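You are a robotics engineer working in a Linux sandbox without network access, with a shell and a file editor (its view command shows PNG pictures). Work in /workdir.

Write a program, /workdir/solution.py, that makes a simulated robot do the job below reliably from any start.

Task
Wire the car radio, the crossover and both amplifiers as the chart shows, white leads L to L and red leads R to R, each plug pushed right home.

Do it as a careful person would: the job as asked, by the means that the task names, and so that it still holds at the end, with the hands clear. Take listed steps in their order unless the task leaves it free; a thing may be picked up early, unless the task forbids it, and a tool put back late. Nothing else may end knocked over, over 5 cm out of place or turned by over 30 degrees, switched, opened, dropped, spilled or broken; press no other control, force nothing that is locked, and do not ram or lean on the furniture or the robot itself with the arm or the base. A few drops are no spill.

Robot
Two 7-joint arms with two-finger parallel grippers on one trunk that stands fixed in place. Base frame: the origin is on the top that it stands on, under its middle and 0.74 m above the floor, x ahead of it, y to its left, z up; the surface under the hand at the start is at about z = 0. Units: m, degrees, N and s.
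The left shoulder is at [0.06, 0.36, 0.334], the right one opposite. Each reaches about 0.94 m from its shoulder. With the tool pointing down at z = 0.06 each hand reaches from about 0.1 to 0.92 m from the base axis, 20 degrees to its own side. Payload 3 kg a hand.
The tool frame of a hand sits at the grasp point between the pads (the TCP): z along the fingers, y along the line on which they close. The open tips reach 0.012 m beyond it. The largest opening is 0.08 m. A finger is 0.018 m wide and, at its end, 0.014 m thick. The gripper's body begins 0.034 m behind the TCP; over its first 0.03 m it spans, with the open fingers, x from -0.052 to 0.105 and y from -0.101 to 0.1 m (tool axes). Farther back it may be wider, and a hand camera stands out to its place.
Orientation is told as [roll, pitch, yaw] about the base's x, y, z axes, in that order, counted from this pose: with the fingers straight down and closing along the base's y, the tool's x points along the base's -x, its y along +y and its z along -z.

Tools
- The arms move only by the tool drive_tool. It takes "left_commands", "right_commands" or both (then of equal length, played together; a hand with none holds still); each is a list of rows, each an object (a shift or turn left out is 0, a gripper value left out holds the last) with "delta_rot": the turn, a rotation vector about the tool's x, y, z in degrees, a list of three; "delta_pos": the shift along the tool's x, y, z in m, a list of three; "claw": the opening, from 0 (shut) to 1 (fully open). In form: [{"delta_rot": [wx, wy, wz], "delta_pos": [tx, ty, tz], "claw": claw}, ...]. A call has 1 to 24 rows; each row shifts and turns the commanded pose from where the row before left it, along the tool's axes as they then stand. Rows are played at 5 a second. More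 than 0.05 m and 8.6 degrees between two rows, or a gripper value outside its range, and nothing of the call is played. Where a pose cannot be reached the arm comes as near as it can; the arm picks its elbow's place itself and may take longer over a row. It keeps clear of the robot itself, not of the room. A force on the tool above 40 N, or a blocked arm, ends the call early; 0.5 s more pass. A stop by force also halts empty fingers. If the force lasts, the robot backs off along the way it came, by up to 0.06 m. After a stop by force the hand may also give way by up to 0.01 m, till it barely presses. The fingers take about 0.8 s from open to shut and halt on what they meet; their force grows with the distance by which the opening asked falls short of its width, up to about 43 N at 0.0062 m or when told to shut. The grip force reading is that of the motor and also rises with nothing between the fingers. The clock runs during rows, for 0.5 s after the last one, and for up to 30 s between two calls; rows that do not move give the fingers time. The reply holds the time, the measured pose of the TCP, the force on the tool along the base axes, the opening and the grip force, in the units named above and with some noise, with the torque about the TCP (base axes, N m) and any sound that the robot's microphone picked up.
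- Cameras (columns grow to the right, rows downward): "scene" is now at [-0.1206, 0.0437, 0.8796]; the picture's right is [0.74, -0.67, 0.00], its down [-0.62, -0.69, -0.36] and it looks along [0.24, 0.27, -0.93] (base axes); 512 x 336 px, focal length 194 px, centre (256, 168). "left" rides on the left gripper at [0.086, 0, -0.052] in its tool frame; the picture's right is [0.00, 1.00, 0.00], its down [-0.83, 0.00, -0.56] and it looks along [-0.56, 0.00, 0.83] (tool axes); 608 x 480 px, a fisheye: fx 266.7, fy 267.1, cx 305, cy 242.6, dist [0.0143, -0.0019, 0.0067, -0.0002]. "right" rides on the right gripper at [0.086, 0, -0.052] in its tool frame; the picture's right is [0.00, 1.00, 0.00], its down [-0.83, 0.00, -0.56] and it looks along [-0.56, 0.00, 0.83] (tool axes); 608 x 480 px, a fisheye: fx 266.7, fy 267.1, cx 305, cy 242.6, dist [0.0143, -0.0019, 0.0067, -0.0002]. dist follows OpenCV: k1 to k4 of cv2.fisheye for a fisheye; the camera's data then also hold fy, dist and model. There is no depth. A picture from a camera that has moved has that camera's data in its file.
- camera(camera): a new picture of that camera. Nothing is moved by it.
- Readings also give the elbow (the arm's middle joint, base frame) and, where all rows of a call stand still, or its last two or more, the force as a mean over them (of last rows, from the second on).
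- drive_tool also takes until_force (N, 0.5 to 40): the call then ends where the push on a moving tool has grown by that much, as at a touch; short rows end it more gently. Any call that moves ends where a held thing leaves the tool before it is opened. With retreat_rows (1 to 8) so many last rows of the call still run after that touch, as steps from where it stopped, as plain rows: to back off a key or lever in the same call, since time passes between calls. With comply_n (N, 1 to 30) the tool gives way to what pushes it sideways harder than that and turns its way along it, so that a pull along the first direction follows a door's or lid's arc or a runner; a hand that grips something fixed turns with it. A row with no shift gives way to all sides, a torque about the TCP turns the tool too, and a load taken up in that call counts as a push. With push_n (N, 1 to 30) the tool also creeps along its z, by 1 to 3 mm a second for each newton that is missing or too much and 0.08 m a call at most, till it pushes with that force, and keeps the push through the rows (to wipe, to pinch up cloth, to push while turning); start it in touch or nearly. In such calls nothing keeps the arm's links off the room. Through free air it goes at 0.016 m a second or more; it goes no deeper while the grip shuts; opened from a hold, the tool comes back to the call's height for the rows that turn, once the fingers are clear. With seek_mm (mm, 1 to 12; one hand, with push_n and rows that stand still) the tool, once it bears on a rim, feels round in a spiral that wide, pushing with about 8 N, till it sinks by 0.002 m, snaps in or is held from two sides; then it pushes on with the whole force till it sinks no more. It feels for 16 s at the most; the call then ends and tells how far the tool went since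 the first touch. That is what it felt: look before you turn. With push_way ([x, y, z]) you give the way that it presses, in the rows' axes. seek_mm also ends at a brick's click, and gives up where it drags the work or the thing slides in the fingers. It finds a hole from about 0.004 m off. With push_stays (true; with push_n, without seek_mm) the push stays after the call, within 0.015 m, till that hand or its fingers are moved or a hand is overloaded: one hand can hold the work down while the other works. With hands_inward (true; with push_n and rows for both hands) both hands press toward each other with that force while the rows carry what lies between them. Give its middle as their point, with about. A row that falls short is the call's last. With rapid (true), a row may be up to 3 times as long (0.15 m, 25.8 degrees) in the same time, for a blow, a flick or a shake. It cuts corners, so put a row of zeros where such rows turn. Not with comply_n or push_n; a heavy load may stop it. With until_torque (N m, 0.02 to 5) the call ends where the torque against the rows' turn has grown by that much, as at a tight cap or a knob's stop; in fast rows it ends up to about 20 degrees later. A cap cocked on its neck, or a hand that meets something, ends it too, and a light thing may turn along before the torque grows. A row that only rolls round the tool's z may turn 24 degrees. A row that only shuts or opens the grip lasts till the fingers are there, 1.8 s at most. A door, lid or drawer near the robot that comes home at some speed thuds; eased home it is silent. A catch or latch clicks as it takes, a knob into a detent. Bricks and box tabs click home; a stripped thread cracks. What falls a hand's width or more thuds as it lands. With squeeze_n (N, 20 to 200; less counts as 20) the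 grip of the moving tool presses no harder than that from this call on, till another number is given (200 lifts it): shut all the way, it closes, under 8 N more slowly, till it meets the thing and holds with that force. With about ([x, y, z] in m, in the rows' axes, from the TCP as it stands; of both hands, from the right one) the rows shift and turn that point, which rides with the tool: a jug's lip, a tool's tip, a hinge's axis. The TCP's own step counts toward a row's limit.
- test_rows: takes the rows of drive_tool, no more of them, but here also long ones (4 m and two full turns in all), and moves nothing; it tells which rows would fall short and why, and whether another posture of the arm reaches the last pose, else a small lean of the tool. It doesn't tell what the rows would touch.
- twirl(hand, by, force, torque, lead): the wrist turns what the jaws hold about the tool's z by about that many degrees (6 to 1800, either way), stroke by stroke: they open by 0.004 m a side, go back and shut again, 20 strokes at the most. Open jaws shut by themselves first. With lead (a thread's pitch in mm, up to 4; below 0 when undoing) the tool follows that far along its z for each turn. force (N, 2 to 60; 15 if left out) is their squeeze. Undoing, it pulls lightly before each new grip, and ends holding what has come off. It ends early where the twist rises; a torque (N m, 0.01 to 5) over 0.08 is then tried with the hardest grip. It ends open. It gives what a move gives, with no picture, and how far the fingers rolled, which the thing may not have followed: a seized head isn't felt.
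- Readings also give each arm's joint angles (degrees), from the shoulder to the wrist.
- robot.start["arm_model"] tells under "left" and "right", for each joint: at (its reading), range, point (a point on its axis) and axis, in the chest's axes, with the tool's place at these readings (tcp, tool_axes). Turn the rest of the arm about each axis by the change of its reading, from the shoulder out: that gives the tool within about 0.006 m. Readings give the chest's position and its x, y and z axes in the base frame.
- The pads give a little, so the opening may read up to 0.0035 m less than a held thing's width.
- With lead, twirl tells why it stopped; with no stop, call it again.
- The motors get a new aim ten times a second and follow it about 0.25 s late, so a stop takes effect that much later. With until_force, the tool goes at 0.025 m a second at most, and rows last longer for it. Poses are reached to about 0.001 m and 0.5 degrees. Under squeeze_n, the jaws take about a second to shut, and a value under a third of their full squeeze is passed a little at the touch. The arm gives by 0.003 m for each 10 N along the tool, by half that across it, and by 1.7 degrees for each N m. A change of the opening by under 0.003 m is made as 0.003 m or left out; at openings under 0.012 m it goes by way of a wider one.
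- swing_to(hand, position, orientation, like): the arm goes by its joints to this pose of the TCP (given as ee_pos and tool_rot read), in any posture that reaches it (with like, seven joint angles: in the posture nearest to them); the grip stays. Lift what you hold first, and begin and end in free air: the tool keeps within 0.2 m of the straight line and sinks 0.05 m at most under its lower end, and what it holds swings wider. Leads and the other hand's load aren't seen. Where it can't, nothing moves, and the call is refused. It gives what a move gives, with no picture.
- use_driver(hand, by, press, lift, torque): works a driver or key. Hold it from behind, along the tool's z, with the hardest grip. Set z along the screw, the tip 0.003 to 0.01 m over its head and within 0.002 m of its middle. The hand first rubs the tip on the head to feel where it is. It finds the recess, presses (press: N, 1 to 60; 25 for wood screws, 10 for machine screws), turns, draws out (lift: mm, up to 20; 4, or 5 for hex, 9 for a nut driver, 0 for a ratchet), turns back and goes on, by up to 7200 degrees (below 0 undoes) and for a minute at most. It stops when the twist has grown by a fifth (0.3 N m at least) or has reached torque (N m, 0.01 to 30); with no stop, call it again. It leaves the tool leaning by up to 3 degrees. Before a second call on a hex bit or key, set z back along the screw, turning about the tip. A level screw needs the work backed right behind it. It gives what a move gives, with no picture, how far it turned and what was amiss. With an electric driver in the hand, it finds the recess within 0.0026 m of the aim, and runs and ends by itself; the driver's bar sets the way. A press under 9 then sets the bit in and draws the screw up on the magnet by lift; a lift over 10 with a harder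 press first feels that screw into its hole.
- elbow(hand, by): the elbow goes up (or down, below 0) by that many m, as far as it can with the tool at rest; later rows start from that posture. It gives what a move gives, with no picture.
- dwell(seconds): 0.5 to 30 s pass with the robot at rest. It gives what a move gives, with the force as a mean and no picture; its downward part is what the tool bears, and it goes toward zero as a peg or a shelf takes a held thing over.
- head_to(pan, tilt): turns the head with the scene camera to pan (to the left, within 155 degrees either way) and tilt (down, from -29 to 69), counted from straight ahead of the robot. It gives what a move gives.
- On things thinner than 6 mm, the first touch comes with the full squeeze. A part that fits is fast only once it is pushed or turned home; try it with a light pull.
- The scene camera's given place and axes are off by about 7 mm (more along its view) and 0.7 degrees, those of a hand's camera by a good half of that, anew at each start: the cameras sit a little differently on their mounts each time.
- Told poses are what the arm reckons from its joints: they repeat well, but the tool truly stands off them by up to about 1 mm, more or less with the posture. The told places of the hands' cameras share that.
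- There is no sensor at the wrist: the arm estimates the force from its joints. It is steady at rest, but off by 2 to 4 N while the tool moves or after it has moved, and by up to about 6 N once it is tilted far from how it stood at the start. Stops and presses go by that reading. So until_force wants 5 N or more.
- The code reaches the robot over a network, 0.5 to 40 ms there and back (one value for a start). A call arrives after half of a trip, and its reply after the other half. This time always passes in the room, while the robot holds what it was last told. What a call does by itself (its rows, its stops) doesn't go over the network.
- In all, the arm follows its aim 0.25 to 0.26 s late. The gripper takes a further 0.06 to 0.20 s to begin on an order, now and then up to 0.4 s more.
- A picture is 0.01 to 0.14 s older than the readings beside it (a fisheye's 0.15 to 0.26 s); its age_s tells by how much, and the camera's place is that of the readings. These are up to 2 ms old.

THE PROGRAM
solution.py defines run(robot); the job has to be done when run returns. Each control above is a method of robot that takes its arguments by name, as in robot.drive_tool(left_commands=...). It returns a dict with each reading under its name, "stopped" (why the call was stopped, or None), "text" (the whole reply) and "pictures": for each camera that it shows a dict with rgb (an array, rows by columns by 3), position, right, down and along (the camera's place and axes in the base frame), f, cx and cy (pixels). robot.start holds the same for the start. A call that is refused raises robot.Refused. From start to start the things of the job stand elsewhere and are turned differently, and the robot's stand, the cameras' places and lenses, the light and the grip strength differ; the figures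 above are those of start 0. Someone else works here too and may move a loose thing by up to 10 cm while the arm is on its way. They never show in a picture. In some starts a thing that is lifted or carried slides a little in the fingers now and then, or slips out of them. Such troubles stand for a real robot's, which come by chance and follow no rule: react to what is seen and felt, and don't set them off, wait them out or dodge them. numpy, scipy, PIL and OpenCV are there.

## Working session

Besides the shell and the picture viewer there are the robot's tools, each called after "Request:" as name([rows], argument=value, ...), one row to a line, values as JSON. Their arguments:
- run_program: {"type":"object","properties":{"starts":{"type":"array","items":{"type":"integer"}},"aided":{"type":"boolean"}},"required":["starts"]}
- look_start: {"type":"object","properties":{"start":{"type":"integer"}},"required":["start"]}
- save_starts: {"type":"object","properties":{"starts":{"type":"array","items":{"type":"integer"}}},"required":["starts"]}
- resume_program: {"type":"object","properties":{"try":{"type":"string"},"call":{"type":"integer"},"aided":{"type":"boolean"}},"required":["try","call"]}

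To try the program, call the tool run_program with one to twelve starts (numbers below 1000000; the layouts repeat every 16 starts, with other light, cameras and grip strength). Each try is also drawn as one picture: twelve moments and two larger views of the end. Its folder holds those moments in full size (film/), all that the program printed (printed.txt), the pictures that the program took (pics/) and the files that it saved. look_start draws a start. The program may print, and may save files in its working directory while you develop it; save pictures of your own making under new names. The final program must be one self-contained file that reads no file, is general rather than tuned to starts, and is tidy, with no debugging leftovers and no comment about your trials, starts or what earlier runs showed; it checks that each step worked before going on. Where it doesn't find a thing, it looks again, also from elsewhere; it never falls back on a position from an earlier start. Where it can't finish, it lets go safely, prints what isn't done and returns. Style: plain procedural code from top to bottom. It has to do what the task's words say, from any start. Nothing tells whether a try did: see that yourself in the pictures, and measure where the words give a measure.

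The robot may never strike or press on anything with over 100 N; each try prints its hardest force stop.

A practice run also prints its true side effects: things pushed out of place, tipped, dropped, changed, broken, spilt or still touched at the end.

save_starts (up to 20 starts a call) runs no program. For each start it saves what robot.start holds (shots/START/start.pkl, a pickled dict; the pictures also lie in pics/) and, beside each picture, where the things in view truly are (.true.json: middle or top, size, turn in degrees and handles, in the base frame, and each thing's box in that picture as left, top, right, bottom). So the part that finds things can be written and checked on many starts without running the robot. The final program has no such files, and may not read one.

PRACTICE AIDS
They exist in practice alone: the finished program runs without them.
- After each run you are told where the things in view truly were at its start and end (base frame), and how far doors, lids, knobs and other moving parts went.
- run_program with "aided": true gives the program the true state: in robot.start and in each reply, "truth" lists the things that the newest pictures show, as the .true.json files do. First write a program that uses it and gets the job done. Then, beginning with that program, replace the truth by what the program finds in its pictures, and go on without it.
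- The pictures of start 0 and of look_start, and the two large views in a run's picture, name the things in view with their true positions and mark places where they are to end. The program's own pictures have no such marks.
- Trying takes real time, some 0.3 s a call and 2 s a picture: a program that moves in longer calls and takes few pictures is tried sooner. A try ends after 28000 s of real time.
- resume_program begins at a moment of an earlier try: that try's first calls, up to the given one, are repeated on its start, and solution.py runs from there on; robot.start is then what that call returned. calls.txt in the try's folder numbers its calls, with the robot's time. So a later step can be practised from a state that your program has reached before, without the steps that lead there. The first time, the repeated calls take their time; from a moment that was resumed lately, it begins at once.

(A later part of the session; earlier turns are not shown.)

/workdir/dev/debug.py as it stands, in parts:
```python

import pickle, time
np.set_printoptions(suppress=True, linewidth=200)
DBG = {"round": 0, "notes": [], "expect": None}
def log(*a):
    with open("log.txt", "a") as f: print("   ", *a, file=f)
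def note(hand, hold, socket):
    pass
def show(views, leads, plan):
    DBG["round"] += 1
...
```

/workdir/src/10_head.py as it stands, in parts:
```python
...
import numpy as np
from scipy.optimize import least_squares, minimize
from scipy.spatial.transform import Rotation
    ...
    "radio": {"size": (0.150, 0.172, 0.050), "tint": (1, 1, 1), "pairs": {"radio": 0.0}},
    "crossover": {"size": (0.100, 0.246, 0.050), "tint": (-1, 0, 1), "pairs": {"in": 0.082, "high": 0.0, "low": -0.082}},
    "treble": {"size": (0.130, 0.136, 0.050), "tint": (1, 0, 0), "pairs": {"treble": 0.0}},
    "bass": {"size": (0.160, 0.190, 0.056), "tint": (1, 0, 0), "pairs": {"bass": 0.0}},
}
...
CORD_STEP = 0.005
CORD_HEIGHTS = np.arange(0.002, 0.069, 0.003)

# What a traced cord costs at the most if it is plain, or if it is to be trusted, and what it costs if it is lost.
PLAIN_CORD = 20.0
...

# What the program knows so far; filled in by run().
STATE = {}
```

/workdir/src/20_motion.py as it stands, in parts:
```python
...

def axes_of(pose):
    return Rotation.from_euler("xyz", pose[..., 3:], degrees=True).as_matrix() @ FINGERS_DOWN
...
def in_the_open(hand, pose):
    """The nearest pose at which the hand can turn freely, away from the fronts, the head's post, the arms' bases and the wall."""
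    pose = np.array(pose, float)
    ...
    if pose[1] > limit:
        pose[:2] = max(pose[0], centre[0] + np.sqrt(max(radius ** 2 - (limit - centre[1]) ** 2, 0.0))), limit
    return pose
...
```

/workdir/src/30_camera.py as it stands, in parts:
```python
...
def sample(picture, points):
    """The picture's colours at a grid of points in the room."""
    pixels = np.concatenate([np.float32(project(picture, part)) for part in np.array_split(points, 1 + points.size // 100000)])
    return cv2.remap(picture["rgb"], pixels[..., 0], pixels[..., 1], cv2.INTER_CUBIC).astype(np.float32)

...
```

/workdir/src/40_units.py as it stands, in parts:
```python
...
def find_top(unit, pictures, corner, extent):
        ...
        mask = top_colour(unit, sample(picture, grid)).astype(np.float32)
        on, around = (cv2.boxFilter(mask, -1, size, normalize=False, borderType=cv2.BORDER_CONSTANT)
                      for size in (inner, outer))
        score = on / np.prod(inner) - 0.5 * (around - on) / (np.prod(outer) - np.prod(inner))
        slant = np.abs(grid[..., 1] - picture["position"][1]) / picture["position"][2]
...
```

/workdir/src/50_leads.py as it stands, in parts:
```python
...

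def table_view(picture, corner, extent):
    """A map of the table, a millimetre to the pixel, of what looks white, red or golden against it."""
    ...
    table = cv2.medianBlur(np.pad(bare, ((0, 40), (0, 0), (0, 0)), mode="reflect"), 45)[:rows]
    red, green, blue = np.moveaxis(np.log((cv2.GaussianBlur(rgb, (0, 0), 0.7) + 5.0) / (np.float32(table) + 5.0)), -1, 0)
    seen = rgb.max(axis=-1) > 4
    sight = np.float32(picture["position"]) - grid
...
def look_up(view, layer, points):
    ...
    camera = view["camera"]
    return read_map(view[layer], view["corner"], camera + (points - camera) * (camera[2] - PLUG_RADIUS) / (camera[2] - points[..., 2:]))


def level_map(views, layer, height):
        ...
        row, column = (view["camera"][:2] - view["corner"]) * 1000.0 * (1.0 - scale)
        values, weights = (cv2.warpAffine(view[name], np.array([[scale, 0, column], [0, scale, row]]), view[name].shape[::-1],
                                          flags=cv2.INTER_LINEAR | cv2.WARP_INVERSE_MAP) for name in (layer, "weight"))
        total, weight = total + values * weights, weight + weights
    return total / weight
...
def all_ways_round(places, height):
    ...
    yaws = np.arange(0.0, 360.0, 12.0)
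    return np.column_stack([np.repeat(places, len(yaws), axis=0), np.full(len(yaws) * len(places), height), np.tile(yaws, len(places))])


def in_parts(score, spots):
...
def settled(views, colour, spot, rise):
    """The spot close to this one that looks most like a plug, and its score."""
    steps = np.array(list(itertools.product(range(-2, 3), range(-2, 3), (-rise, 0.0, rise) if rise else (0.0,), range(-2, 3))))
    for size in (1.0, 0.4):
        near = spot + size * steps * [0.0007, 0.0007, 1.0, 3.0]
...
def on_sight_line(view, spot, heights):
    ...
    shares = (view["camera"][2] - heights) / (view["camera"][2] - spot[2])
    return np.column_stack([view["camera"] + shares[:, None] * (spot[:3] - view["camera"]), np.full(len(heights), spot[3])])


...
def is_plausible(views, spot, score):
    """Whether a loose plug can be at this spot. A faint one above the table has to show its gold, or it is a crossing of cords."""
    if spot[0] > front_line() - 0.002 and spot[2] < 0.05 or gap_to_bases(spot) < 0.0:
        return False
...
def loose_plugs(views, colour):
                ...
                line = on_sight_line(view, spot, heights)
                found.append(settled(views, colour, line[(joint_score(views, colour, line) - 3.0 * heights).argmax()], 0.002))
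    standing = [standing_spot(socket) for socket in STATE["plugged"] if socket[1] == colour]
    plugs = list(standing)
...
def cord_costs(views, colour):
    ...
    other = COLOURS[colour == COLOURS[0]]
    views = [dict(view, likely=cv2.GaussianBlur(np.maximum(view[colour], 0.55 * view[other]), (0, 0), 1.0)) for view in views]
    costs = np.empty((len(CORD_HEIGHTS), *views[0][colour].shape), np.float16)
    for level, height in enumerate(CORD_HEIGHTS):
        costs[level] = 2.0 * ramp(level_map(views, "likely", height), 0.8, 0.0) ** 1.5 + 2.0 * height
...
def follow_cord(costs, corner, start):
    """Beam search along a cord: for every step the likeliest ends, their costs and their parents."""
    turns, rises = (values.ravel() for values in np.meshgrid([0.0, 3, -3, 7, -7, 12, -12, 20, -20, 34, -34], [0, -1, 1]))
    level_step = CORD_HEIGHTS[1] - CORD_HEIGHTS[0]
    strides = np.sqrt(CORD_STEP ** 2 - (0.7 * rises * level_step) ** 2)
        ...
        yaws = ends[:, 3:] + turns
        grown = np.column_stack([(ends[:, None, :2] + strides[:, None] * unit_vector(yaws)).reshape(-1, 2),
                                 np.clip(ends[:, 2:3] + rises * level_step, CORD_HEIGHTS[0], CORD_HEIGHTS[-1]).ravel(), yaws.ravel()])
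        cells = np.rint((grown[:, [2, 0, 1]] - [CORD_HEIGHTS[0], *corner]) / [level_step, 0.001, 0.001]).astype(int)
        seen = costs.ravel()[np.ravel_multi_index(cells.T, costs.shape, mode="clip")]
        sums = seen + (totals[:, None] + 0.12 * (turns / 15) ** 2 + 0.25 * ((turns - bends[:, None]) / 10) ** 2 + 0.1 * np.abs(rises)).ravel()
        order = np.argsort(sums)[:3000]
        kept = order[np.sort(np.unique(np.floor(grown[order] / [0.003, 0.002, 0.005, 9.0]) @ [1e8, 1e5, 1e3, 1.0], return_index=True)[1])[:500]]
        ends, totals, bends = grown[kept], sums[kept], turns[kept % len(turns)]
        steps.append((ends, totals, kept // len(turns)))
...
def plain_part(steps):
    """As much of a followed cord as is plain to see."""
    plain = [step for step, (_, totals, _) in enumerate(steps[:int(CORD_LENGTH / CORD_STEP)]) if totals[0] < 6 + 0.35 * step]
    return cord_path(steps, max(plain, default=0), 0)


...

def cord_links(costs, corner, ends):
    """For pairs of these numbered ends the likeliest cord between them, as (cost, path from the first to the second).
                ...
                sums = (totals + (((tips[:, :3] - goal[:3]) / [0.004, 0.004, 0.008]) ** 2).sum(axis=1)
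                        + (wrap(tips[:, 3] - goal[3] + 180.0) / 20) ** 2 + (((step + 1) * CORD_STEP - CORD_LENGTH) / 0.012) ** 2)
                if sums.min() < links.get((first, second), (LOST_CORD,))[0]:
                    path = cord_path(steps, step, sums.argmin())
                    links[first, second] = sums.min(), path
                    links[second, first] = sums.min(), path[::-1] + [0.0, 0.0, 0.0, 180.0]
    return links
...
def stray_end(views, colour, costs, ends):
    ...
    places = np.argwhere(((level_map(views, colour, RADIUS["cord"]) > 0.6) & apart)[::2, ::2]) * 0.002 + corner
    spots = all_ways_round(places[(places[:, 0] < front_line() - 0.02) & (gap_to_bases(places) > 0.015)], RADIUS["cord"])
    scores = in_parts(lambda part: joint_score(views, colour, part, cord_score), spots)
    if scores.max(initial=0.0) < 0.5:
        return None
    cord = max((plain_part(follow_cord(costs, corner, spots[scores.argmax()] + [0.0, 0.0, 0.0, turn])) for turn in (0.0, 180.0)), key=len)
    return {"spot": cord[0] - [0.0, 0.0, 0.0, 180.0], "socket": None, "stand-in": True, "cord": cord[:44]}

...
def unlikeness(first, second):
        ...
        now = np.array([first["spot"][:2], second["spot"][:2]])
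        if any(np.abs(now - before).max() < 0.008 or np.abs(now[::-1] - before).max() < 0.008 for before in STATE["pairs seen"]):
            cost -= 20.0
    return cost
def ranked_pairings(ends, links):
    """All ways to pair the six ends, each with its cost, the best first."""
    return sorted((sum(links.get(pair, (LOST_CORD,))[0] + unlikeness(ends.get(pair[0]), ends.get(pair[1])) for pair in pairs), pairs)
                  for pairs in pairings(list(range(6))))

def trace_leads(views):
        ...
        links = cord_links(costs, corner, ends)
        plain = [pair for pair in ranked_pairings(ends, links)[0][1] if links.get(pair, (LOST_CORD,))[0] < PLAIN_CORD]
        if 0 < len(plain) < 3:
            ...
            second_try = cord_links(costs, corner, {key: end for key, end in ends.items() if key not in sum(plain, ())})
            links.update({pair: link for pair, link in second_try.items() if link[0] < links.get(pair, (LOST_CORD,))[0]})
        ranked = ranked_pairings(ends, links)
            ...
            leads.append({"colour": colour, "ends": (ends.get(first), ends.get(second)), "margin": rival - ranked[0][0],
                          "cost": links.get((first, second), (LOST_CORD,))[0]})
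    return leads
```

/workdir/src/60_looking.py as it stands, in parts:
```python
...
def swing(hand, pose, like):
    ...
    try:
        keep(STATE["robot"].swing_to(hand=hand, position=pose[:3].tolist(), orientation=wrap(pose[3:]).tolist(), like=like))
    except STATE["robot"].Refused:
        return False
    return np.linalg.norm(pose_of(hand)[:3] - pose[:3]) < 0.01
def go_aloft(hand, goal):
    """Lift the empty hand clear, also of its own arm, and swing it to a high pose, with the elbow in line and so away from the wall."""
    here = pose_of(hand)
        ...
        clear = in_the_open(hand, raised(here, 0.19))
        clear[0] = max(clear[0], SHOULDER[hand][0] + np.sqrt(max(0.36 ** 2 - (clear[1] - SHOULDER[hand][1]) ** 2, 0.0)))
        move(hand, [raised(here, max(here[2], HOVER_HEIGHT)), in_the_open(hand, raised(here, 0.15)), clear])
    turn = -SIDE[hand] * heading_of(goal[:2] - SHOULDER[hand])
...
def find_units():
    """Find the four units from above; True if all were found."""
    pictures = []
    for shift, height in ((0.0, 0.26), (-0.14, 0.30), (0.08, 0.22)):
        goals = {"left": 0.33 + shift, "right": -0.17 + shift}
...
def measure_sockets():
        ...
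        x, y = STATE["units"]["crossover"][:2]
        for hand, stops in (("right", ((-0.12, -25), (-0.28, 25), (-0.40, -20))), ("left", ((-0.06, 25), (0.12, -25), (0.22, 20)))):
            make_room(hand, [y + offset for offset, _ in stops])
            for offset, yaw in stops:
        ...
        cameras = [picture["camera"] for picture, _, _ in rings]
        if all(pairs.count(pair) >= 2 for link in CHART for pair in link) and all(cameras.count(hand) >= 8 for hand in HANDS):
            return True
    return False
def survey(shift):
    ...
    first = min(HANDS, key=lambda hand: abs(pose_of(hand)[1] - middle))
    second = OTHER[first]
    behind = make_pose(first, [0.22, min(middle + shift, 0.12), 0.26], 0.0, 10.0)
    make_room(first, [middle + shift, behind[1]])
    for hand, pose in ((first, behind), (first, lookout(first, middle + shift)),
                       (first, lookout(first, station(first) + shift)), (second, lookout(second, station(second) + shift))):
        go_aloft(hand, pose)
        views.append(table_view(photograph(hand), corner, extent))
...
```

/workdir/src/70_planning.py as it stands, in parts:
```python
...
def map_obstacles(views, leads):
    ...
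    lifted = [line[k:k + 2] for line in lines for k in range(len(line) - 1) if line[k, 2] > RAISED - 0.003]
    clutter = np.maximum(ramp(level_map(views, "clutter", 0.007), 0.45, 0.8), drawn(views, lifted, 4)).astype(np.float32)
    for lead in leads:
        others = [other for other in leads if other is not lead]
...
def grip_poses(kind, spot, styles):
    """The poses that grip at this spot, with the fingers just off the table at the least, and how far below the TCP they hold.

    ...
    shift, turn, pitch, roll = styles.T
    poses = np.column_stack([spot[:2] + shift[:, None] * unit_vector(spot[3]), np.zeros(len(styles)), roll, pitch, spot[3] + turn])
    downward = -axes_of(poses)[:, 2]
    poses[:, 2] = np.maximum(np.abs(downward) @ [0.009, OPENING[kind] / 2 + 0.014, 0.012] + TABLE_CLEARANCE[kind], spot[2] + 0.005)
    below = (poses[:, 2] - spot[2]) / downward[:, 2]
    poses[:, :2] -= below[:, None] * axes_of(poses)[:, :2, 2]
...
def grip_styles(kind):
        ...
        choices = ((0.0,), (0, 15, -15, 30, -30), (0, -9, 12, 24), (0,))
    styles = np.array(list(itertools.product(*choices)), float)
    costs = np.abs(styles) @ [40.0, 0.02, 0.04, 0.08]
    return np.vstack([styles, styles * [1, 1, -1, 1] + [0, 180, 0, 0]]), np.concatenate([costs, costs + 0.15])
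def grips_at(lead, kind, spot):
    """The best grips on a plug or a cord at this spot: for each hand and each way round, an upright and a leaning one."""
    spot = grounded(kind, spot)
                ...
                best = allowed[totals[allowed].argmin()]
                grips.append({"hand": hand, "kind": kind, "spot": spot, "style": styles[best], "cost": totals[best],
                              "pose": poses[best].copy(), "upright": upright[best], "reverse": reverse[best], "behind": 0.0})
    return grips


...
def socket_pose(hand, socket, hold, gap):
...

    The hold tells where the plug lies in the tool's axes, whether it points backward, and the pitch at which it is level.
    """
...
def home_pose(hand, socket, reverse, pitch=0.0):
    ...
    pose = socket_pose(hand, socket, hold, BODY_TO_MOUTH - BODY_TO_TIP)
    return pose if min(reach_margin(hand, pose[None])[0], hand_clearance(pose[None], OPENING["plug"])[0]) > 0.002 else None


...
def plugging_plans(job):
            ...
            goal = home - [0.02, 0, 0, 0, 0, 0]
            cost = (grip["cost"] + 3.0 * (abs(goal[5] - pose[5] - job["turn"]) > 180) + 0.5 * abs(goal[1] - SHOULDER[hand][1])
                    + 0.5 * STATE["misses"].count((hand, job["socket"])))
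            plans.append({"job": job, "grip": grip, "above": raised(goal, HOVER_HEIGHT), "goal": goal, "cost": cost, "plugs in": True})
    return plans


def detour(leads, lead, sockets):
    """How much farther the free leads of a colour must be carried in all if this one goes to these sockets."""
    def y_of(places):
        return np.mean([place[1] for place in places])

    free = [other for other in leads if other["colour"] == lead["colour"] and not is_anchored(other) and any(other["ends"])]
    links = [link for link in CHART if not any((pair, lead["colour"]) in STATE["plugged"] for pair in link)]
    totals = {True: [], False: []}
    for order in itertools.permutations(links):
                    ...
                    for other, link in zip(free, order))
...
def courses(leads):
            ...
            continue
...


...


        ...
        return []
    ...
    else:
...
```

```bash
cd /workdir; cat > tmp/tidy.py <<'E'
exec(open('dev/ed.py').read())
edit('src/10_head.py',
 ('''    "crossover": {"size": (0.100, 0.246, 0.050), "tint": (-1, 0, 1), "pairs": {"in": 0.082, "high": 0.0, "low": -0.082}},
''','''    "crossover": {"size": (0.100, 0.246, 0.050), "tint": (-1, 0, 1),
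                  "pairs": {"in": 0.082, "high": 0.0, "low": -0.082}},
'''),
 ('''# What the program knows so far; filled in by run().
STATE = {}
''','''# What the program knows so far; run() sets it up.
STATE = {}

'''))
edit('src/20_motion.py',
 ('''The nearest pose at which the hand can turn freely, away from the fronts, the head's post, the arms' bases and the wall.''',
  '''The nearest pose at which the hand turns freely, away from the fronts, the robot's own parts and the wall.'''))
edit('src/30_camera.py',
 ('''    pixels = np.concatenate([np.float32(project(picture, part)) for part in np.array_split(points, 1 + points.size // 100000)])
''','''    parts = np.array_split(points, 1 + points.size // 100000)
    pixels = np.concatenate([np.float32(project(picture, part)) for part in parts])
'''))
edit('src/50_leads.py',
 ('''    red, green, blue = np.moveaxis(np.log((cv2.GaussianBlur(rgb, (0, 0), 0.7) + 5.0) / (np.float32(table) + 5.0)), -1, 0)
''','''    contrast = np.log((cv2.GaussianBlur(rgb, (0, 0), 0.7) + 5.0) / (np.float32(table) + 5.0))
    red, green, blue = np.moveaxis(contrast, -1, 0)
'''),
 ('''    return read_map(view[layer], view["corner"], camera + (points - camera) * (camera[2] - PLUG_RADIUS) / (camera[2] - points[..., 2:]))
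''','''    on_table = camera + (points - camera) * (camera[2] - PLUG_RADIUS) / (camera[2] - points[..., 2:])
    return read_map(view[layer], view["corner"], on_table)
'''),
 ('''        values, weights = (cv2.warpAffine(view[name], np.array([[scale, 0, column], [0, scale, row]]), view[name].shape[::-1],
                                          flags=cv2.INTER_LINEAR | cv2.WARP_INVERSE_MAP) for name in (layer, "weight"))
''','''        warp, flags = np.array([[scale, 0, column], [0, scale, row]]), cv2.INTER_LINEAR | cv2.WARP_INVERSE_MAP
        values, weights = (cv2.warpAffine(view[name], warp, view[name].shape[::-1], flags=flags)
                           for name in (layer, "weight"))
'''),
 ('''    return np.column_stack([np.repeat(places, len(yaws), axis=0), np.full(len(yaws) * len(places), height), np.tile(yaws, len(places))])
''','''    return np.column_stack([np.repeat(places, len(yaws), axis=0), np.full(len(yaws) * len(places), height),
                            np.tile(yaws, len(places))])
'''),
 ('''    steps = np.array(list(itertools.product(range(-2, 3), range(-2, 3), (-rise, 0.0, rise) if rise else (0.0,), range(-2, 3))))
''','''    steps = combinations(range(-2, 3), range(-2, 3), (-rise, 0.0, rise) if rise else (0.0,), range(-2, 3))
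'''),
 ('''def table_view(picture''','''def combinations(*choices):
    """A row for every way to take one number from each of the choices."""
    return np.array(list(itertools.product(*choices)), float)


def table_view(picture'''),
 ('''    return np.column_stack([view["camera"] + shares[:, None] * (spot[:3] - view["camera"]), np.full(len(heights), spot[3])])
''','''    places = view["camera"] + shares[:, None] * (spot[:3] - view["camera"])
    return np.column_stack([places, np.full(len(heights), spot[3])])
'''),
 ('''    """Whether a loose plug can be at this spot. A faint one above the table has to show its gold, or it is a crossing of cords."""
''','''    """Whether a loose plug can be at this spot. A faint, raised one that shows no gold is a crossing of cords."""
'''),
 ('''                found.append(settled(views, colour, line[(joint_score(views, colour, line) - 3.0 * heights).argmax()], 0.002))
''','''                likeliest = line[(joint_score(views, colour, line) - 3.0 * heights).argmax()]
                found.append(settled(views, colour, likeliest, 0.002))
'''),
 ('''    views = [dict(view, likely=cv2.GaussianBlur(np.maximum(view[colour], 0.55 * view[other]), (0, 0), 1.0)) for view in views]
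''','''    views = [dict(view, likely=cv2.GaussianBlur(np.maximum(view[colour], 0.55 * view[other]), (0, 0), 1.0))
             for view in views]
'''),
 ('''    turns, rises = (values.ravel() for values in np.meshgrid([0.0, 3, -3, 7, -7, 12, -12, 20, -20, 34, -34], [0, -1, 1]))
''','''    rises, turns = combinations((0, -1, 1), (0, 3, -3, 7, -7, 12, -12, 20, -20, 34, -34)).T
'''),
 ('''        grown = np.column_stack([(ends[:, None, :2] + strides[:, None] * unit_vector(yaws)).reshape(-1, 2),
                                 np.clip(ends[:, 2:3] + rises * level_step, CORD_HEIGHTS[0], CORD_HEIGHTS[-1]).ravel(), yaws.ravel()])
''','''        places = ends[:, None, :2] + strides[:, None] * unit_vector(yaws)
        heights = np.clip(ends[:, 2:3] + rises * level_step, CORD_HEIGHTS[0], CORD_HEIGHTS[-1])
        grown = np.column_stack([places.reshape(-1, 2), heights.ravel(), yaws.ravel()])
'''),
 ('''        sums = seen + (totals[:, None] + 0.12 * (turns / 15) ** 2 + 0.25 * ((turns - bends[:, None]) / 10) ** 2 + 0.1 * np.abs(rises)).ravel()
''','''        sums = seen + (totals[:, None] + 0.12 * (turns / 15) ** 2 + 0.25 * ((turns - bends[:, None]) / 10) ** 2
                       + 0.1 * np.abs(rises)).ravel()
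'''),
 ('''        kept = order[np.sort(np.unique(np.floor(grown[order] / [0.003, 0.002, 0.005, 9.0]) @ [1e8, 1e5, 1e3, 1.0], return_index=True)[1])[:500]]
''','''        bins = np.floor(grown[order] / [0.003, 0.002, 0.005, 9.0]) @ [1e8, 1e5, 1e3, 1.0]
        kept = order[np.sort(np.unique(bins, return_index=True)[1])[:500]]
'''),
 ('''    plain = [step for step, (_, totals, _) in enumerate(steps[:int(CORD_LENGTH / CORD_STEP)]) if totals[0] < 6 + 0.35 * step]
''','''    plain = [step for step, (_, totals, _) in enumerate(steps[:int(CORD_LENGTH / CORD_STEP)])
             if totals[0] < 6 + 0.35 * step]
'''),
 ('''                        + (wrap(tips[:, 3] - goal[3] + 180.0) / 20) ** 2 + (((step + 1) * CORD_STEP - CORD_LENGTH) / 0.012) ** 2)
                if sums.min() < links.get((first, second), (LOST_CORD,))[0]:
''','''                        + (wrap(tips[:, 3] - goal[3] + 180.0) / 20) ** 2
                        + (((step + 1) * CORD_STEP - CORD_LENGTH) / 0.012) ** 2)
                if sums.min() < link_cost(links, (first, second)):
'''),
 ('''def cord_links(costs''','''def link_cost(links, pair):
    return links[pair][0] if pair in links else LOST_CORD


def cord_links(costs'''),
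 ('''    spots = all_ways_round(places[(places[:, 0] < front_line() - 0.02) & (gap_to_bases(places) > 0.015)], RADIUS["cord"])
''','''    in_view = (places[:, 0] < front_line() - 0.02) & (gap_to_bases(places) > 0.015)
    spots = all_ways_round(places[in_view], RADIUS["cord"])
'''),
 ('''    cord = max((plain_part(follow_cord(costs, corner, spots[scores.argmax()] + [0.0, 0.0, 0.0, turn])) for turn in (0.0, 180.0)), key=len)
    return {"spot": cord[0] - [0.0, 0.0, 0.0, 180.0], "socket"''','''    best = spots[scores.argmax()]
    cord = max((plain_part(follow_cord(costs, corner, start)) for start in (best, best + HALF_TURN)), key=len)
    return {"spot": cord[0] - HALF_TURN, "socket"'''),
 ('''path[::-1] + [0.0, 0.0, 0.0, 180.0]''','''path[::-1] + HALF_TURN'''),
 ('''        if any(np.abs(now - before).max() < 0.008 or np.abs(now[::-1] - before).max() < 0.008 for before in STATE["pairs seen"]):
''','''        if any(np.abs(now[::way] - before).max() < 0.008 for before in STATE["pairs seen"] for way in (1, -1)):
'''),
 ('''    return sorted((sum(links.get(pair, (LOST_CORD,))[0] + unlikeness(ends.get(pair[0]), ends.get(pair[1])) for pair in pairs), pairs)
''','''    return sorted((sum(link_cost(links, pair) + unlikeness(*map(ends.get, pair)) for pair in pairs), pairs)
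'''),
 ('''if links.get(pair, (LOST_CORD,))[0] < PLAIN_CORD]''','''if link_cost(links, pair) < PLAIN_CORD]'''),
 ('''if link[0] < links.get(pair, (LOST_CORD,))[0]})''','''if link[0] < link_cost(links, pair)})'''),
 ('''"cost": links.get((first, second), (LOST_CORD,))[0]})''','''"cost": link_cost(links, (first, second))})'''),
)
edit('src/10_head.py',('''CORD_HEIGHTS = np.arange(0.002, 0.069, 0.003)
''','''CORD_HEIGHTS = np.arange(0.002, 0.069, 0.003)
HALF_TURN = np.array([0.0, 0.0, 0.0, 180.0])
'''))
edit('src/60_looking.py',
 ('''    try:
        keep(STATE["robot"].swing_to(hand=hand, position=pose[:3].tolist(), orientation=wrap(pose[3:]).tolist(), like=like))
''','''    position, orientation = pose[:3].tolist(), wrap(pose[3:]).tolist()
    try:
        keep(STATE["robot"].swing_to(hand=hand, position=position, orientation=orientation, like=like))
'''),
 ('''Lift the empty hand clear, also of its own arm, and swing it to a high pose, with the elbow in line and so away from the wall.''',
  '''Lift the empty hand clear, also of its own arm, and swing it to a high pose with the elbow away from the wall.'''),
 ('''        clear[0] = max(clear[0], SHOULDER[hand][0] + np.sqrt(max(0.36 ** 2 - (clear[1] - SHOULDER[hand][1]) ** 2, 0.0)))
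''','''        clear[0] = max(clear[0], SHOULDER[hand][0] + other_leg(0.36, clear[1] - SHOULDER[hand][1]))
'''),
 ('''    pictures = []
    for back, height in ((0.03, 0.10)''','''    rounds = {"right": ((-0.12, -25), (-0.28, 25), (-0.40, -20)), "left": ((-0.06, 25), (0.12, -25), (0.22, 20))}
    pictures = []
    for back, height in ((0.03, 0.10)'''),
 ('''        for hand, stops in (("right", ((-0.12, -25), (-0.28, 25), (-0.40, -20))), ("left", ((-0.06, 25), (0.12, -25), (0.22, 20)))):
''','''        for hand, stops in rounds.items():
'''),
 ('''        if all(pairs.count(pair) >= 2 for link in CHART for pair in link) and all(cameras.count(hand) >= 8 for hand in HANDS):
''','''        if min(pairs.count(pair) for link in CHART for pair in link) >= 2 and min(map(cameras.count, HANDS)) >= 8:
'''),
 ('''                       (first, lookout(first, station(first) + shift)), (second, lookout(second, station(second) + shift))):
''','''                       *((hand, lookout(hand, station(hand) + shift)) for hand in (first, OTHER[first]))):
'''),
 ('''    second = OTHER[first]
''',''),
)
edit('src/20_motion.py',
 ('''def axes_of(pose):''','''def other_leg(hypotenuse, leg):
    return np.sqrt(max(hypotenuse ** 2 - leg ** 2, 0.0))


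def axes_of(pose):'''),
 ('''centre[0] + np.sqrt(max(radius ** 2 - (limit - centre[1]) ** 2, 0.0))), limit''','''centre[0] + other_leg(radius, limit - centre[1])), limit'''))
edit('src/70_planning.py',
 ('''    clutter = np.maximum(ramp(level_map(views, "clutter", 0.007), 0.45, 0.8), drawn(views, lifted, 4)).astype(np.float32)
''','''    clutter = np.float32(np.maximum(ramp(level_map(views, "clutter", 0.007), 0.45, 0.8), drawn(views, lifted, 4)))
'''),
 ('''The poses that grip at this spot, with the fingers just off the table at the least, and how far below the TCP they hold.''',
  '''The poses that grip at this spot with the fingers off the table, and how far below the TCP they hold.'''),
 ('''    poses = np.column_stack([spot[:2] + shift[:, None] * unit_vector(spot[3]), np.zeros(len(styles)), roll, pitch, spot[3] + turn])
''','''    places = spot[:2] + shift[:, None] * unit_vector(spot[3])
    poses = np.column_stack([places, np.zeros(len(styles)), roll, pitch, spot[3] + turn])
'''),
 ('''    poses[:, 2] = np.maximum(np.abs(downward) @ [0.009, OPENING[kind] / 2 + 0.014, 0.012] + TABLE_CLEARANCE[kind], spot[2] + 0.005)
''','''    lowest = np.abs(downward) @ [0.009, OPENING[kind] / 2 + 0.014, 0.012] + TABLE_CLEARANCE[kind]
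    poses[:, 2] = np.maximum(lowest, spot[2] + 0.005)
'''),
 ('''    styles = np.array(list(itertools.product(*choices)), float)
''','''    styles = combinations(*choices)
'''),
 ('''The best grips on a plug or a cord at this spot: for each hand and each way round, an upright and a leaning one.''',
  '''The best grips on a plug or a cord at this spot: for each hand and way round, an upright and a leaning one.'''),
 ('''                grips.append({"hand": hand, "kind": kind, "spot": spot, "style": styles[best], "cost": totals[best],
                              "pose": poses[best].copy(), "upright": upright[best], "reverse": reverse[best], "behind": 0.0})
''','''                grips.append({"hand": hand, "kind": kind, "spot": spot, "style": styles[best], "cost": totals[best],
                              "pose": poses[best].copy(), "upright": upright[best], "reverse": reverse[best],
                              "behind": 0.0})
'''),
 ('''The hold tells where the plug lies in the tool's axes, whether it points backward, and the pitch at which it is level.''',
  '''The hold tells where the plug lies in the tool's axes, whether it points backward, and at which pitch it is level.'''),
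 ('''    return pose if min(reach_margin(hand, pose[None])[0], hand_clearance(pose[None], OPENING["plug"])[0]) > 0.002 else None
''','''    margin = min(reach_margin(hand, pose[None])[0], hand_clearance(pose[None], OPENING["plug"])[0])
    return pose if margin > 0.002 else None
'''),
 ('''            cost = (grip["cost"] + 3.0 * (abs(goal[5] - pose[5] - job["turn"]) > 180) + 0.5 * abs(goal[1] - SHOULDER[hand][1])
                    + 0.5 * STATE["misses"].count((hand, job["socket"])))
            plans.append({"job": job, "grip": grip, "above": raised(goal, HOVER_HEIGHT), "goal": goal, "cost": cost, "plugs in": True})
''','''            cost = (grip["cost"] + 3.0 * (abs(goal[5] - pose[5] - job["turn"]) > 180)
                    + 0.5 * abs(goal[1] - SHOULDER[hand][1]) + 0.5 * STATE["misses"].count((hand, job["socket"])))
            plans.append({"job": job, "grip": grip, "above": raised(goal, HOVER_HEIGHT), "goal": goal, "cost": cost,
                          "plugs in": True})
'''),
 ('''def detour(leads, lead, sockets):
    """How much farther the free leads of a colour must be carried in all if this one goes to these sockets."""
    def y_of(places):
        return np.mean([place[1] for place in places])

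    free = [other for other in leads if other["colour"] == lead["colour"] and not is_anchored(other) and any(other["ends"])]
''','''def way_to_go(lead, link):
    """How far the lead lies to the side of the sockets that this link joins."""
    return (np.mean([end["spot"][1] for end in lead["ends"] if end])
            - np.mean([socket_place((pair, "red"))[0][1] for pair in link]))


def detour(leads, lead, sockets):
    """How much farther the free leads of a colour must be carried in all if this one goes to these sockets."""
    free = [other for other in leads
            if other["colour"] == lead["colour"] and not is_anchored(other) and any(other["ends"])]
'''),
 ('''        total = sum((y_of([end["spot"] for end in other["ends"] if end]) - y_of([socket_place((pair, "red"))[0] for pair in link])) ** 2
                    for other, link in zip(free, order))
''','''        total = sum(way_to_go(other, link) ** 2 for other, link in zip(free, order))
'''),
 ('''                for end, other, socket, turn in zip(ends, ends[::-1], sockets, turns_for(lead, sockets)) if socket not in STATE["plugged"]]
''','''                for end, other, socket, turn in zip(ends, ends[::-1], sockets, turns_for(lead, sockets))
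                if socket not in STATE["plugged"]]
'''),
 ('''        course["cost"] += sum(harm_to(other["lead"], course) - harm_to(course["lead"], other) for other in course["rivals"])
''','''        course["cost"] += sum(harm_to(other["lead"], course) - harm_to(course["lead"], other)
                              for other in course["rivals"])
'''),
 ('''    robot = np.min([np.linalg.norm(corners - centre, axis=-1).min(axis=1) for centre in (HEAD_POST, *SHOULDER.values())], axis=0)
''','''    robot = np.min([np.linalg.norm(corners - centre, axis=-1).min(axis=1)
                    for centre in (HEAD_POST, *SHOULDER.values())], axis=0)
'''),
 ('''    badness = (np.maximum(0.03 - reach, 0.0) / 0.04 + np.maximum(0.125 - robot, 0.0) / 0.03 + 1.5 * ramp(room, 0.025, 0.0)
               + np.maximum(corners[..., 0].max(axis=1) + 0.012 - front_line(), 0.0) / 0.06
               + 1.5 * ramp(spots[:, 0], front_line() - 0.07, front_line()) + 0.5 * ramp(far, 0.32, 0.42) + 0.002 * np.abs(turns))
''','''    badness = (np.maximum(0.03 - reach, 0.0) / 0.04 + np.maximum(0.125 - robot, 0.0) / 0.03
               + 1.5 * ramp(room, 0.025, 0.0)
               + np.maximum(corners[..., 0].max(axis=1) + 0.012 - front_line(), 0.0) / 0.06
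               + 1.5 * ramp(spots[:, 0], front_line() - 0.07, front_line())
               + 0.5 * ramp(far, 0.32, 0.42) + 0.002 * np.abs(turns))
'''),
 ('''    x, y, turn = np.array(list(itertools.product(np.arange(0.14, 0.345, 0.02), spot[1] + np.arange(-0.30, 0.31, 0.02), range(-150, 151, 30)))).T
''','''    x, y, turn = combinations(np.arange(0.14, 0.345, 0.02), spot[1] + np.arange(-0.30, 0.31, 0.02),
                              range(-150, 151, 30)).T
'''),
 ('''    aboves, goals = (np.column_stack([spots[:, :2] - back * unit_vector(spots[:, 3]), np.tile([z, 0.0, pose[4]], (len(x), 1)), pose[5] + turn])
''','''    aboves, goals = (np.column_stack([spots[:, :2] - back * unit_vector(spots[:, 3]),
                                      np.tile([z, 0.0, pose[4]], (len(x), 1)), pose[5] + turn])
'''),
 ('''    costs = (spot_badness(job, spots, job["turn"] + spot[3] - spots[:, 3], keep_off) + 2.0 * np.linalg.norm(spots[:, :2] - spot[:2], axis=1)
             + 0.002 * np.abs(turn) + 0.3 * ramp(around(job["lead"], "room", goals[:, None, :2])[:, 0], 0.025, 0.0))
''','''    costs = (spot_badness(job, spots, job["turn"] + spot[3] - spots[:, 3], keep_off)
             + 2.0 * np.linalg.norm(spots[:, :2] - spot[:2], axis=1) + 0.002 * np.abs(turn)
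             + 0.3 * ramp(around(job["lead"], "room", goals[:, None, :2])[:, 0], 0.025, 0.0))
'''),
 ('''trailing(before, np.sqrt(max(rest ** 2 - height ** 2, 0.0)), pose, aboves)''','''trailing(before, other_leg(rest, height), pose, aboves)'''),
 ('''job["end"]["cord"] + [0.0, 0.0, 0.0, 180.0], list''','''job["end"]["cord"] + HALF_TURN, list'''),
 ('''    farther = [(grip, first + k * CORD_STEP) for k in range(3, min(len(cord), 76), 2) for grip in grips_at(job["lead"], "cord", cord[k])]
''','''    farther = [(grip, first + k * CORD_STEP) for k in range(3, min(len(cord), 76), 2)
               for grip in grips_at(job["lead"], "cord", cord[k])]
'''),
 ('''    grips += [dict(grip, cost=grip["cost"] + 0.3 + 3.0 * behind + 0.4 * ramp(behind, 0.08, 0.04), behind=behind) for grip, behind in farther]
''','''    grips += [dict(grip, cost=grip["cost"] + 0.3 + 3.0 * behind + 0.4 * ramp(behind, 0.08, 0.04), behind=behind)
              for grip, behind in farther]
'''),
 ('''        after += sum(cover(line, other["end"]["spot"][None])[0] + ramp(np.linalg.norm(other["end"]["spot"][:2] - line[0, :2]), 0.34, 0.44)
                     for other in rest if other["end"])
''','''        for spot in (other["end"]["spot"] for other in rest if other["end"]):
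            after += cover(line, spot[None])[0] + ramp(np.linalg.norm(spot[:2] - line[0, :2]), 0.34, 0.44)
'''),
)
edit('src/80_acting.py',
 ('''Open the fingers and lift them straight off. A cord is first drawn up, so that it cannot spring up onto a finger.''',
  '''Open the fingers and lift them straight off. A cord is drawn up first, so that it cannot spring onto a finger.'''),
 ('''        if in_reach(hand, route(hand, pose_of(hand), raised(pose, HOVER_HEIGHT)) + [pose] + carrying_route(plan, pose, above) + [goal]):
''','''        approach = route(hand, pose_of(hand), raised(pose, HOVER_HEIGHT))
        if in_reach(hand, [*approach, pose, *carrying_route(plan, pose, above), goal]):
'''),
 ('''    offsets = np.array(list(itertools.product(np.arange(-0.008, 0.0081, 0.0005), range(-15, 16, 5))))
''','''    offsets = combinations(np.arange(-0.008, 0.0081, 0.0005), range(-15, 16, 5))
'''),
 ('''Take a plug lightly by the fingertips and press it onto the table, so that it turns level; True if it is then held firmly.''',
  '''Take a plug lightly and press it onto the table, so that it turns level; True if it is then held firmly.'''),
 ('''    STATE["heard"] = ""
    for rise in''','''    STATE["heard"] = ""
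    for rise in'''),
 ('''            return {"place": axes_of(here).T @ (spot[:3] - here[:3]) * [1, 0, 1], "reverse": grip["reverse"], "pitch": here[4], "from": here}
''','''            place = axes_of(here).T @ (spot[:3] - here[:3]) * [1, 0, 1]
            return {"place": place, "reverse": grip["reverse"], "pitch": here[4], "from": here}
'''),
 ('''Bring what the hand holds over the other leads and down to the goal, unless its cord tugs; True if it is still held there.''',
  '''Bring a lead over the others and down to the goal, unless its cord tugs; True if it is still held there.'''),
 ('''    hold = take(plan["grip"], socket[1], is_propped(plan["job"]["end"]) or any(missed == socket for _, missed in STATE["misses"]))
''','''    missed_before = any(missed == socket for _, missed in STATE["misses"])
    hold = take(plan["grip"], socket[1], level=missed_before or is_propped(plan["job"]["end"]))
'''),
 ('''    A plug that has snapped in is forgotten only when it is missed twice. Each mending leaves less doubt about a small gap.
''','''    A plug that has snapped in is forgotten only when it is missed twice.
    Each mending leaves less doubt about a small gap.
'''),
 ('''Mend what has been mended least: reseat a doubtful plug, or take out one that is stubborn or in the wrong socket.''',
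  '''Mend what has been mended least: reseat a doubtful plug, or take out a stubborn or misplaced one.'''),
 ('''        STATE["pairs seen"] = [np.array([end["spot"][:2] for end in lead["ends"]]) for lead in leads if lead["margin"] > 20 and all(lead["ends"])]
''','''        STATE["pairs seen"] = [np.array([end["spot"][:2] for end in lead["ends"]])
                               for lead in leads if lead["margin"] > 20 and all(lead["ends"])]
'''),
 ('''    STATE.update({"robot": robot, "reply": robot.start, "heard": "", "mount": {hand: np.zeros(6) for hand in HANDS}, "units": {},
              "plugged": [], "sure": set(), "gaps": {}, "mended": [], "pairs seen": [], "failures": [], "misses": [], "shifts": [], "clearings": 0})
''','''    STATE.update({
        "robot": robot,
        "reply": robot.start,  # the latest readings
        "heard": "",           # the sounds since the last push began
        "mount": {hand: np.zeros(6) for hand in HANDS},  # how each hand's camera sits off its told place
        "units": {},           # x, y and yaw of the middle of each unit's front
        "plugged": [],         # the sockets that hold a plug
        "sure": set(),         # those whose plug was heard or seen to be home
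        "gaps": {},            # how far each plug stands out beyond home
        "mended": [],          # the sockets whose plug was reseated or taken out
        "pairs seen": [],      # the places of the plugs that plainly share a cord
        "failures": [],        # the grips to avoid: hand, pose and weight
        "misses": [],          # hand and socket of each push that failed
        "shifts": [],          # the socket for whose sake each lead was shifted
        "clearings": 0,        # how often a plug was moved only to keep it uncovered
    })
'''),
 ('''        print("Not done: these sockets are not wired as the chart shows:", ", ".join(" ".join(socket) for socket in wanting))
''','''        print("Not done: these sockets are not wired as the chart shows:", ", ".join(map(" ".join, wanting)))
'''),
)
E
python3 tmp/tidy.py && dev/build.sh && awk 'length>120 {print FILENAME":"FNR": "$0}' solution.py; wc solution.py; cat dev/pl.py
```

```text
 1648  9974 80270 solution.py
exec(open('dev/off.py').read())
np.set_printoptions(suppress=True,linewidth=200,legacy='1.25')
def scene(P):
    middle=S['units']['crossover'][1]
    views=[table_view(p,(0.03,edge_line()),(0.4,wall_line()-edge_line())) for p in P]
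    leads=trace_leads(views); map_obstacles(views,leads)
    for lead in leads:
        for end in lead['ends']:
            if end and not end['socket']: end['grips']=[] if 'stand-in' in end else grips_at(lead,'plug',end['spot'])
    return views,leads
def pp(p):
    g=p['grip']; return '%s %s b%.2f %s st%s g%.1f cost %.1f %s %s -> %s'%(g['hand'],g['kind'],g['behind'],g['pose'][[0,1,5]].round(2).tolist(),g['style'][1:].astype(int).tolist(),g['cost'],p['cost'],'PLUG' if p['plugs in'] else 'clear' if 'clears' in p else 'shift','/'.join(p['job']['socket']),p.get('expect',p['goal'][[0,1,2,5]])[[0,1,3]].round(2).tolist())
if __name__=='__main__':
    views,leads=scene(state(sys.argv[1])); nc,npl=int(sys.argv[2]),int(sys.argv[3])
    for c in courses(leads)[:nc]:
        print('course %.1f'%c['cost'],c['lead']['colour'])
        for j in c['jobs']:
            print('  job',j['socket'],None if not j['end'] else j['end']['spot'].round(3),'turn %d effort %.1f'%(j['turn'],j['effort']),[(g['hand'][0],int(g['pose'][5]),int(g['pose'][4]),round(g['cost'],1)) for g in (j['end'] or {}).get('grips',())])
        for p in plans_for(c)[:npl]: print('     ',pp(p))
```

```bash
cd /workdir; cat dev/off.py; python3 - <<'E'
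s=open('dev/debug.py').read()
s=s.replace('import pickle, time\n','import pickle, time\nS = STATE\n',1).replace('def note(hand, hold, socket):\n    pass\n','')
s+='''
def _wrap(name, after):
    real = globals()[name]
    def call(*a, **k):
        out = real(*a, **k); after(out, *a, **k); return out
    globals()[name] = call
def _traced(leads, views):
    DBG["pending"] = True
    pickle.dump(0, open("x.pkl", "wb")) if False else None
    if len(S["plugged"]) == 12: show(views, leads, None); DBG["pending"] = False
def _gap(gap, views, socket): DBG["notes"].append("%s%s:%s" % (socket[0][:3], socket[1][0], "NONE" if gap is None else "%.1f" % (1000 * gap)))
def _review(out, views): log("gaps", *DBG["notes"], "doubtful" * bool(out), *out); DBG["notes"].clear()
_wrap("trace_leads", _traced); _wrap("seat_gap", _gap); _wrap("review_sockets", _review)
_wrap("choose_plan", lambda plan, views, leads: DBG["pending"] and show(views, leads, plan))
_wrap("shake_off", lambda out, hand: log("shaken", hand, S["reply"]["stopped"], pose_of(hand).round(3)))
_wrap("in_reach", lambda out, hand, poses: out or log("not in reach", hand, poses[-1].round(3)))
_wrap("spot_from_close", lambda out, grip, colour: log("close", None if out is None else ((out - grip["spot"]) * [1000, 1000, 1000, 1]).round(1)))
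_wrap("come_down", lambda out, hand, pose: log("down %.1f" % (1000 * out)))
_wrap("close_on", lambda out, hand, kind, pose: out or log("no grip"))
_wrap("close_and_level", lambda out, hand, pose: log("levelled", out, reading(hand, "width")))
_wrap("carry", lambda out, plan, above, goal: out or log("carry ended", S["reply"]["stopped"], pose_of(plan["grip"]["hand"]).round(3), reading(plan["grip"]["hand"], "width")))
_wrap("push_on", lambda out, hand, socket, force: log("seek" if force > 12 else "push", socket, ((pose_of(hand)[:3] - socket_place(socket)[0]) * 1000).round(1), S["heard"], reading(hand, "width")))
_wrap("put_right", lambda out, d, u: log("put right", S["mended"][-1], d, u))
'''
s=s.replace('''    pickle.dump(0, open("x.pkl", "wb")) if False else None\n''','')
open('dev/debug.py','w').write(s)
E
cat > tmp/equiv.py <<'E'
import sys, glob, pickle, numpy as np, types
def load(d):
    g={'log':lambda *a:None}
    exec(''.join(open(f).read() for f in sorted(glob.glob(d+'/*.py'))),g); g['S']=g.get('STATE',g.get('S')); return g
def result(g,f):
    st=pickle.load(open(f,'rb')); g['S'].clear(); g['S'].update(st); g['S'].setdefault('gaps',{s:0. for s in st['plugged']}); g['S'].setdefault('mended',[])
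    views=[g['table_view'](p,(0.03,g['edge_line']()),(0.4,g['wall_line']()-g['edge_line']())) for p in st['pictures']]
    gaps=[g['seat_gap'](views,s) for s in st['plugged']]
    leads=g['trace_leads'](views); g['map_obstacles'](views,leads)
    for lead in leads:
        for end in lead['ends']:
            if end and not end['socket']: end['grips']=[] if 'stand-in' in end else g['grips_at'](lead,'plug',end['spot'])
    out=[x or 0 for x in gaps]+[l['cost'] for l in leads]+[l['margin'] for l in leads]
    for c in g['courses'](leads)[:2]:
        out.append(c['cost'])
        for p in g['plans_for'](c)[:5]: out+= [p['cost'],*p['goal'],*p['grip']['pose']]
    return np.array(out,float), sum('stand-in' in e for l in leads for e in l['ends'] if e)
a,b=load('src_v5'),load('src')
for f in sys.argv[1:]:
    (x,n),(y,_)=result(a,f),result(b,f); print(f,len(x),len(y),n,np.abs(x-y).max() if len(x)==len(y) else 'DIFF',flush=True)
E
ls runs/031_start46/state*.pkl | tail -2; time python3 tmp/equiv.py runs/034_start63/state{01,04,17,25,35}.pkl runs/034_start55/state{02,12,20}.pkl runs/034_start60/state{01,09}.pkl $(ls runs/031_start46/state*.pkl | tail -1)
```

```text
import sys,glob,json,pickle,time,os
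import numpy as np, cv2
os.chdir('/workdir')
for f in sorted(glob.glob('src/*.py')): exec(compile(open(f).read(),f,'exec'))
def raw(png):
    p=json.load(open(png[:-4]+'.json')); p['rgb']=cv2.imread(png)[...,::-1].copy(); return p
def pic(png): return prepared(raw(png),png[:-4].split('_')[-1])
def save(f,rgb): cv2.imwrite(f,np.ascontiguousarray(np.clip(rgb,0,255).astype(np.uint8)[...,::-1]))
def gam(im,g=0.6): return (255*(np.clip(im,0,255)/255.)**g).astype(np.uint8)
def reset(): S.clear(); S.update(mount={c:np.zeros(6) for c in ('left','right','scene')},units={},plugged={})
def tile(ims,cols):
    h=max(i.shape[0] for i in ims); w=max(i.shape[1] for i in ims); M=np.zeros(((len(ims)+cols-1)//cols*h,cols*w,3),np.uint8)
    for k,i in enumerate(ims): M[k//cols*h:k//cols*h+i.shape[0],k%cols*w:k%cols*w+i.shape[1]]=i
    return M
DATA=sorted(glob.glob('runs/009_*')+glob.glob('runs/010_*'),key=lambda d:int(d.split('start')[1]))
CAL=pickle.load(open('tmp/cal.pkl','rb'))
def load(D):
    reset(); S['units'].update(CAL[D][0]); S['mount'].update(CAL[D][1])
    return [pic(f) for f in sorted(f for f in glob.glob(D+'/pics/*.png') if '/000' not in f)]
def state(f):
    st=pickle.load(open(f,'rb')); reset(); P=st.pop('pictures'); S.update(st); S.setdefault('failures',[]); S.setdefault('misses',[]); S.setdefault('shifts',[]); return P
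def mosaic(P,rows=420,z=0.006):
    middle=S['units']['crossover'][1]
    grid=level_grid((0.03,middle-0.62),(rows,1140),0.001,z)
    nearest=np.argmin([np.linalg.norm(grid-p['position'],axis=-1) for p in P],axis=0)
    return gam(np.choose(nearest[...,None],[sample(p,grid) for p in P]),0.7).copy()
runs/031_start46/state29.pkl
runs/031_start46/state30.pkl
runs/034_start63/state01.pkl 144 144 0 0.0
runs/034_start63/state04.pkl 146 146 0 0.0
runs/034_start63/state17.pkl 152 152 0 0.0
runs/034_start63/state25.pkl 154 154 0 0.0
runs/034_start63/state35.pkl 24 24 0 0.0
runs/034_start55/state02.pkl 132 132 0 0.0
runs/034_start55/state12.pkl 146 146 0 0.0
runs/034_start55/state20.pkl 148 148 0 0.0
runs/034_start60/state01.pkl 144 144 0 0.0
runs/034_start60/state09.pkl 134 134 0 0.0
runs/031_start46/state30.pkl 154 154 1 0.0
real	2m43.846s
user	2m51.871s
sys	0m2.589s
```

```bash
cd /workdir; sed -i "s/^def raw(png):/S=STATE\ndef raw(png):/" dev/off.py; cat > dev/lint.py <<'E'
import ast, builtins, symtable, re
src=open('solution.py').read(); tree=ast.parse(src)
top=symtable.symtable(src,'s','exec'); names={s.get_name() for s in top.get_symbols() if s.is_assigned() or s.is_imported() or s.is_namespace()}
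used=set()
def walk(t):
    for s in t.get_symbols():
        if s.is_referenced() and (s.is_global() or t is top):
            used.add(s.get_name())
            if s.get_name() not in names and not hasattr(builtins,s.get_name()): print('undefined',s.get_name(),t.get_name())
        if t is not top and s.is_local() and not s.is_referenced() and not s.get_name().startswith(('_','.')) and not any(s.get_name() in [x.get_name() for x in c.get_symbols()] for c in t.get_children()): print('unused local',s.get_name(),t.get_name())
        if t is not top and s.is_local() and s.get_name() in names: print('shadows',s.get_name(),t.get_name())
    for c in t.get_children(): walk(c)
walk(top); print('unused',names-used)
print('long',[i+1 for i,l in enumerate(src.split('\n')) if len(l)>120], 'blank3', [src[:m.start()].count('\n') for m in re.finditer('\n\n\n\n',src)])
E
dev/build.sh; python3 dev/lint.py; dev/build.sh dev/debug.py dev/watch.py
```

```text
shadows around find_top
unused local units misses
unused local mounts misses
unused local seen table_view
unused local score in_parts
unused local places gap_to_bases
unused local body seat_gap
unused local other cord_costs
unused local length outline_of
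unused local opening hand_outline
unused local keep_off shifting_plans
unused local spot shifting_plans
unused local first shifting_plans
unused local fellow shifting_plans
unused local after plans_for
unused local wrong unfinished_sockets
unused {'minimize', 'run'}
long [] blank3 [387]
```

```bash
cd /workdir; python3 - <<'E'
exec(open('dev/ed.py').read())
edit('src/10_head.py',('least_squares, minimize','least_squares'))
edit('src/40_units.py',('''        on, around = (cv2.boxFilter(mask, -1, size, normalize=False, borderType=cv2.BORDER_CONSTANT)
                      for size in (inner, outer))
        score = on / np.prod(inner) - 0.5 * (around - on)''','''        on, near = (cv2.boxFilter(mask, -1, size, normalize=False, borderType=cv2.BORDER_CONSTANT)
                    for size in (inner, outer))
        score = on / np.prod(inner) - 0.5 * (near - on)'''))
import glob
fs=sorted(glob.glob('src/*.py'))
for k,f in enumerate(fs):
    s=open(f).read().strip('\n')+'\n'
    open(f,'w').write(('\n\n' if k else '')+s)
E
dev/build.sh; python3 dev/lint.py | grep -v "unused local"; dev/build.sh dev/debug.py dev/watch.py; tail -3 solution.py
```

```text
unused {'run'}
long [] blank3 []
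real_run = run
def run(robot):
    real_run(Watched(robot))
```

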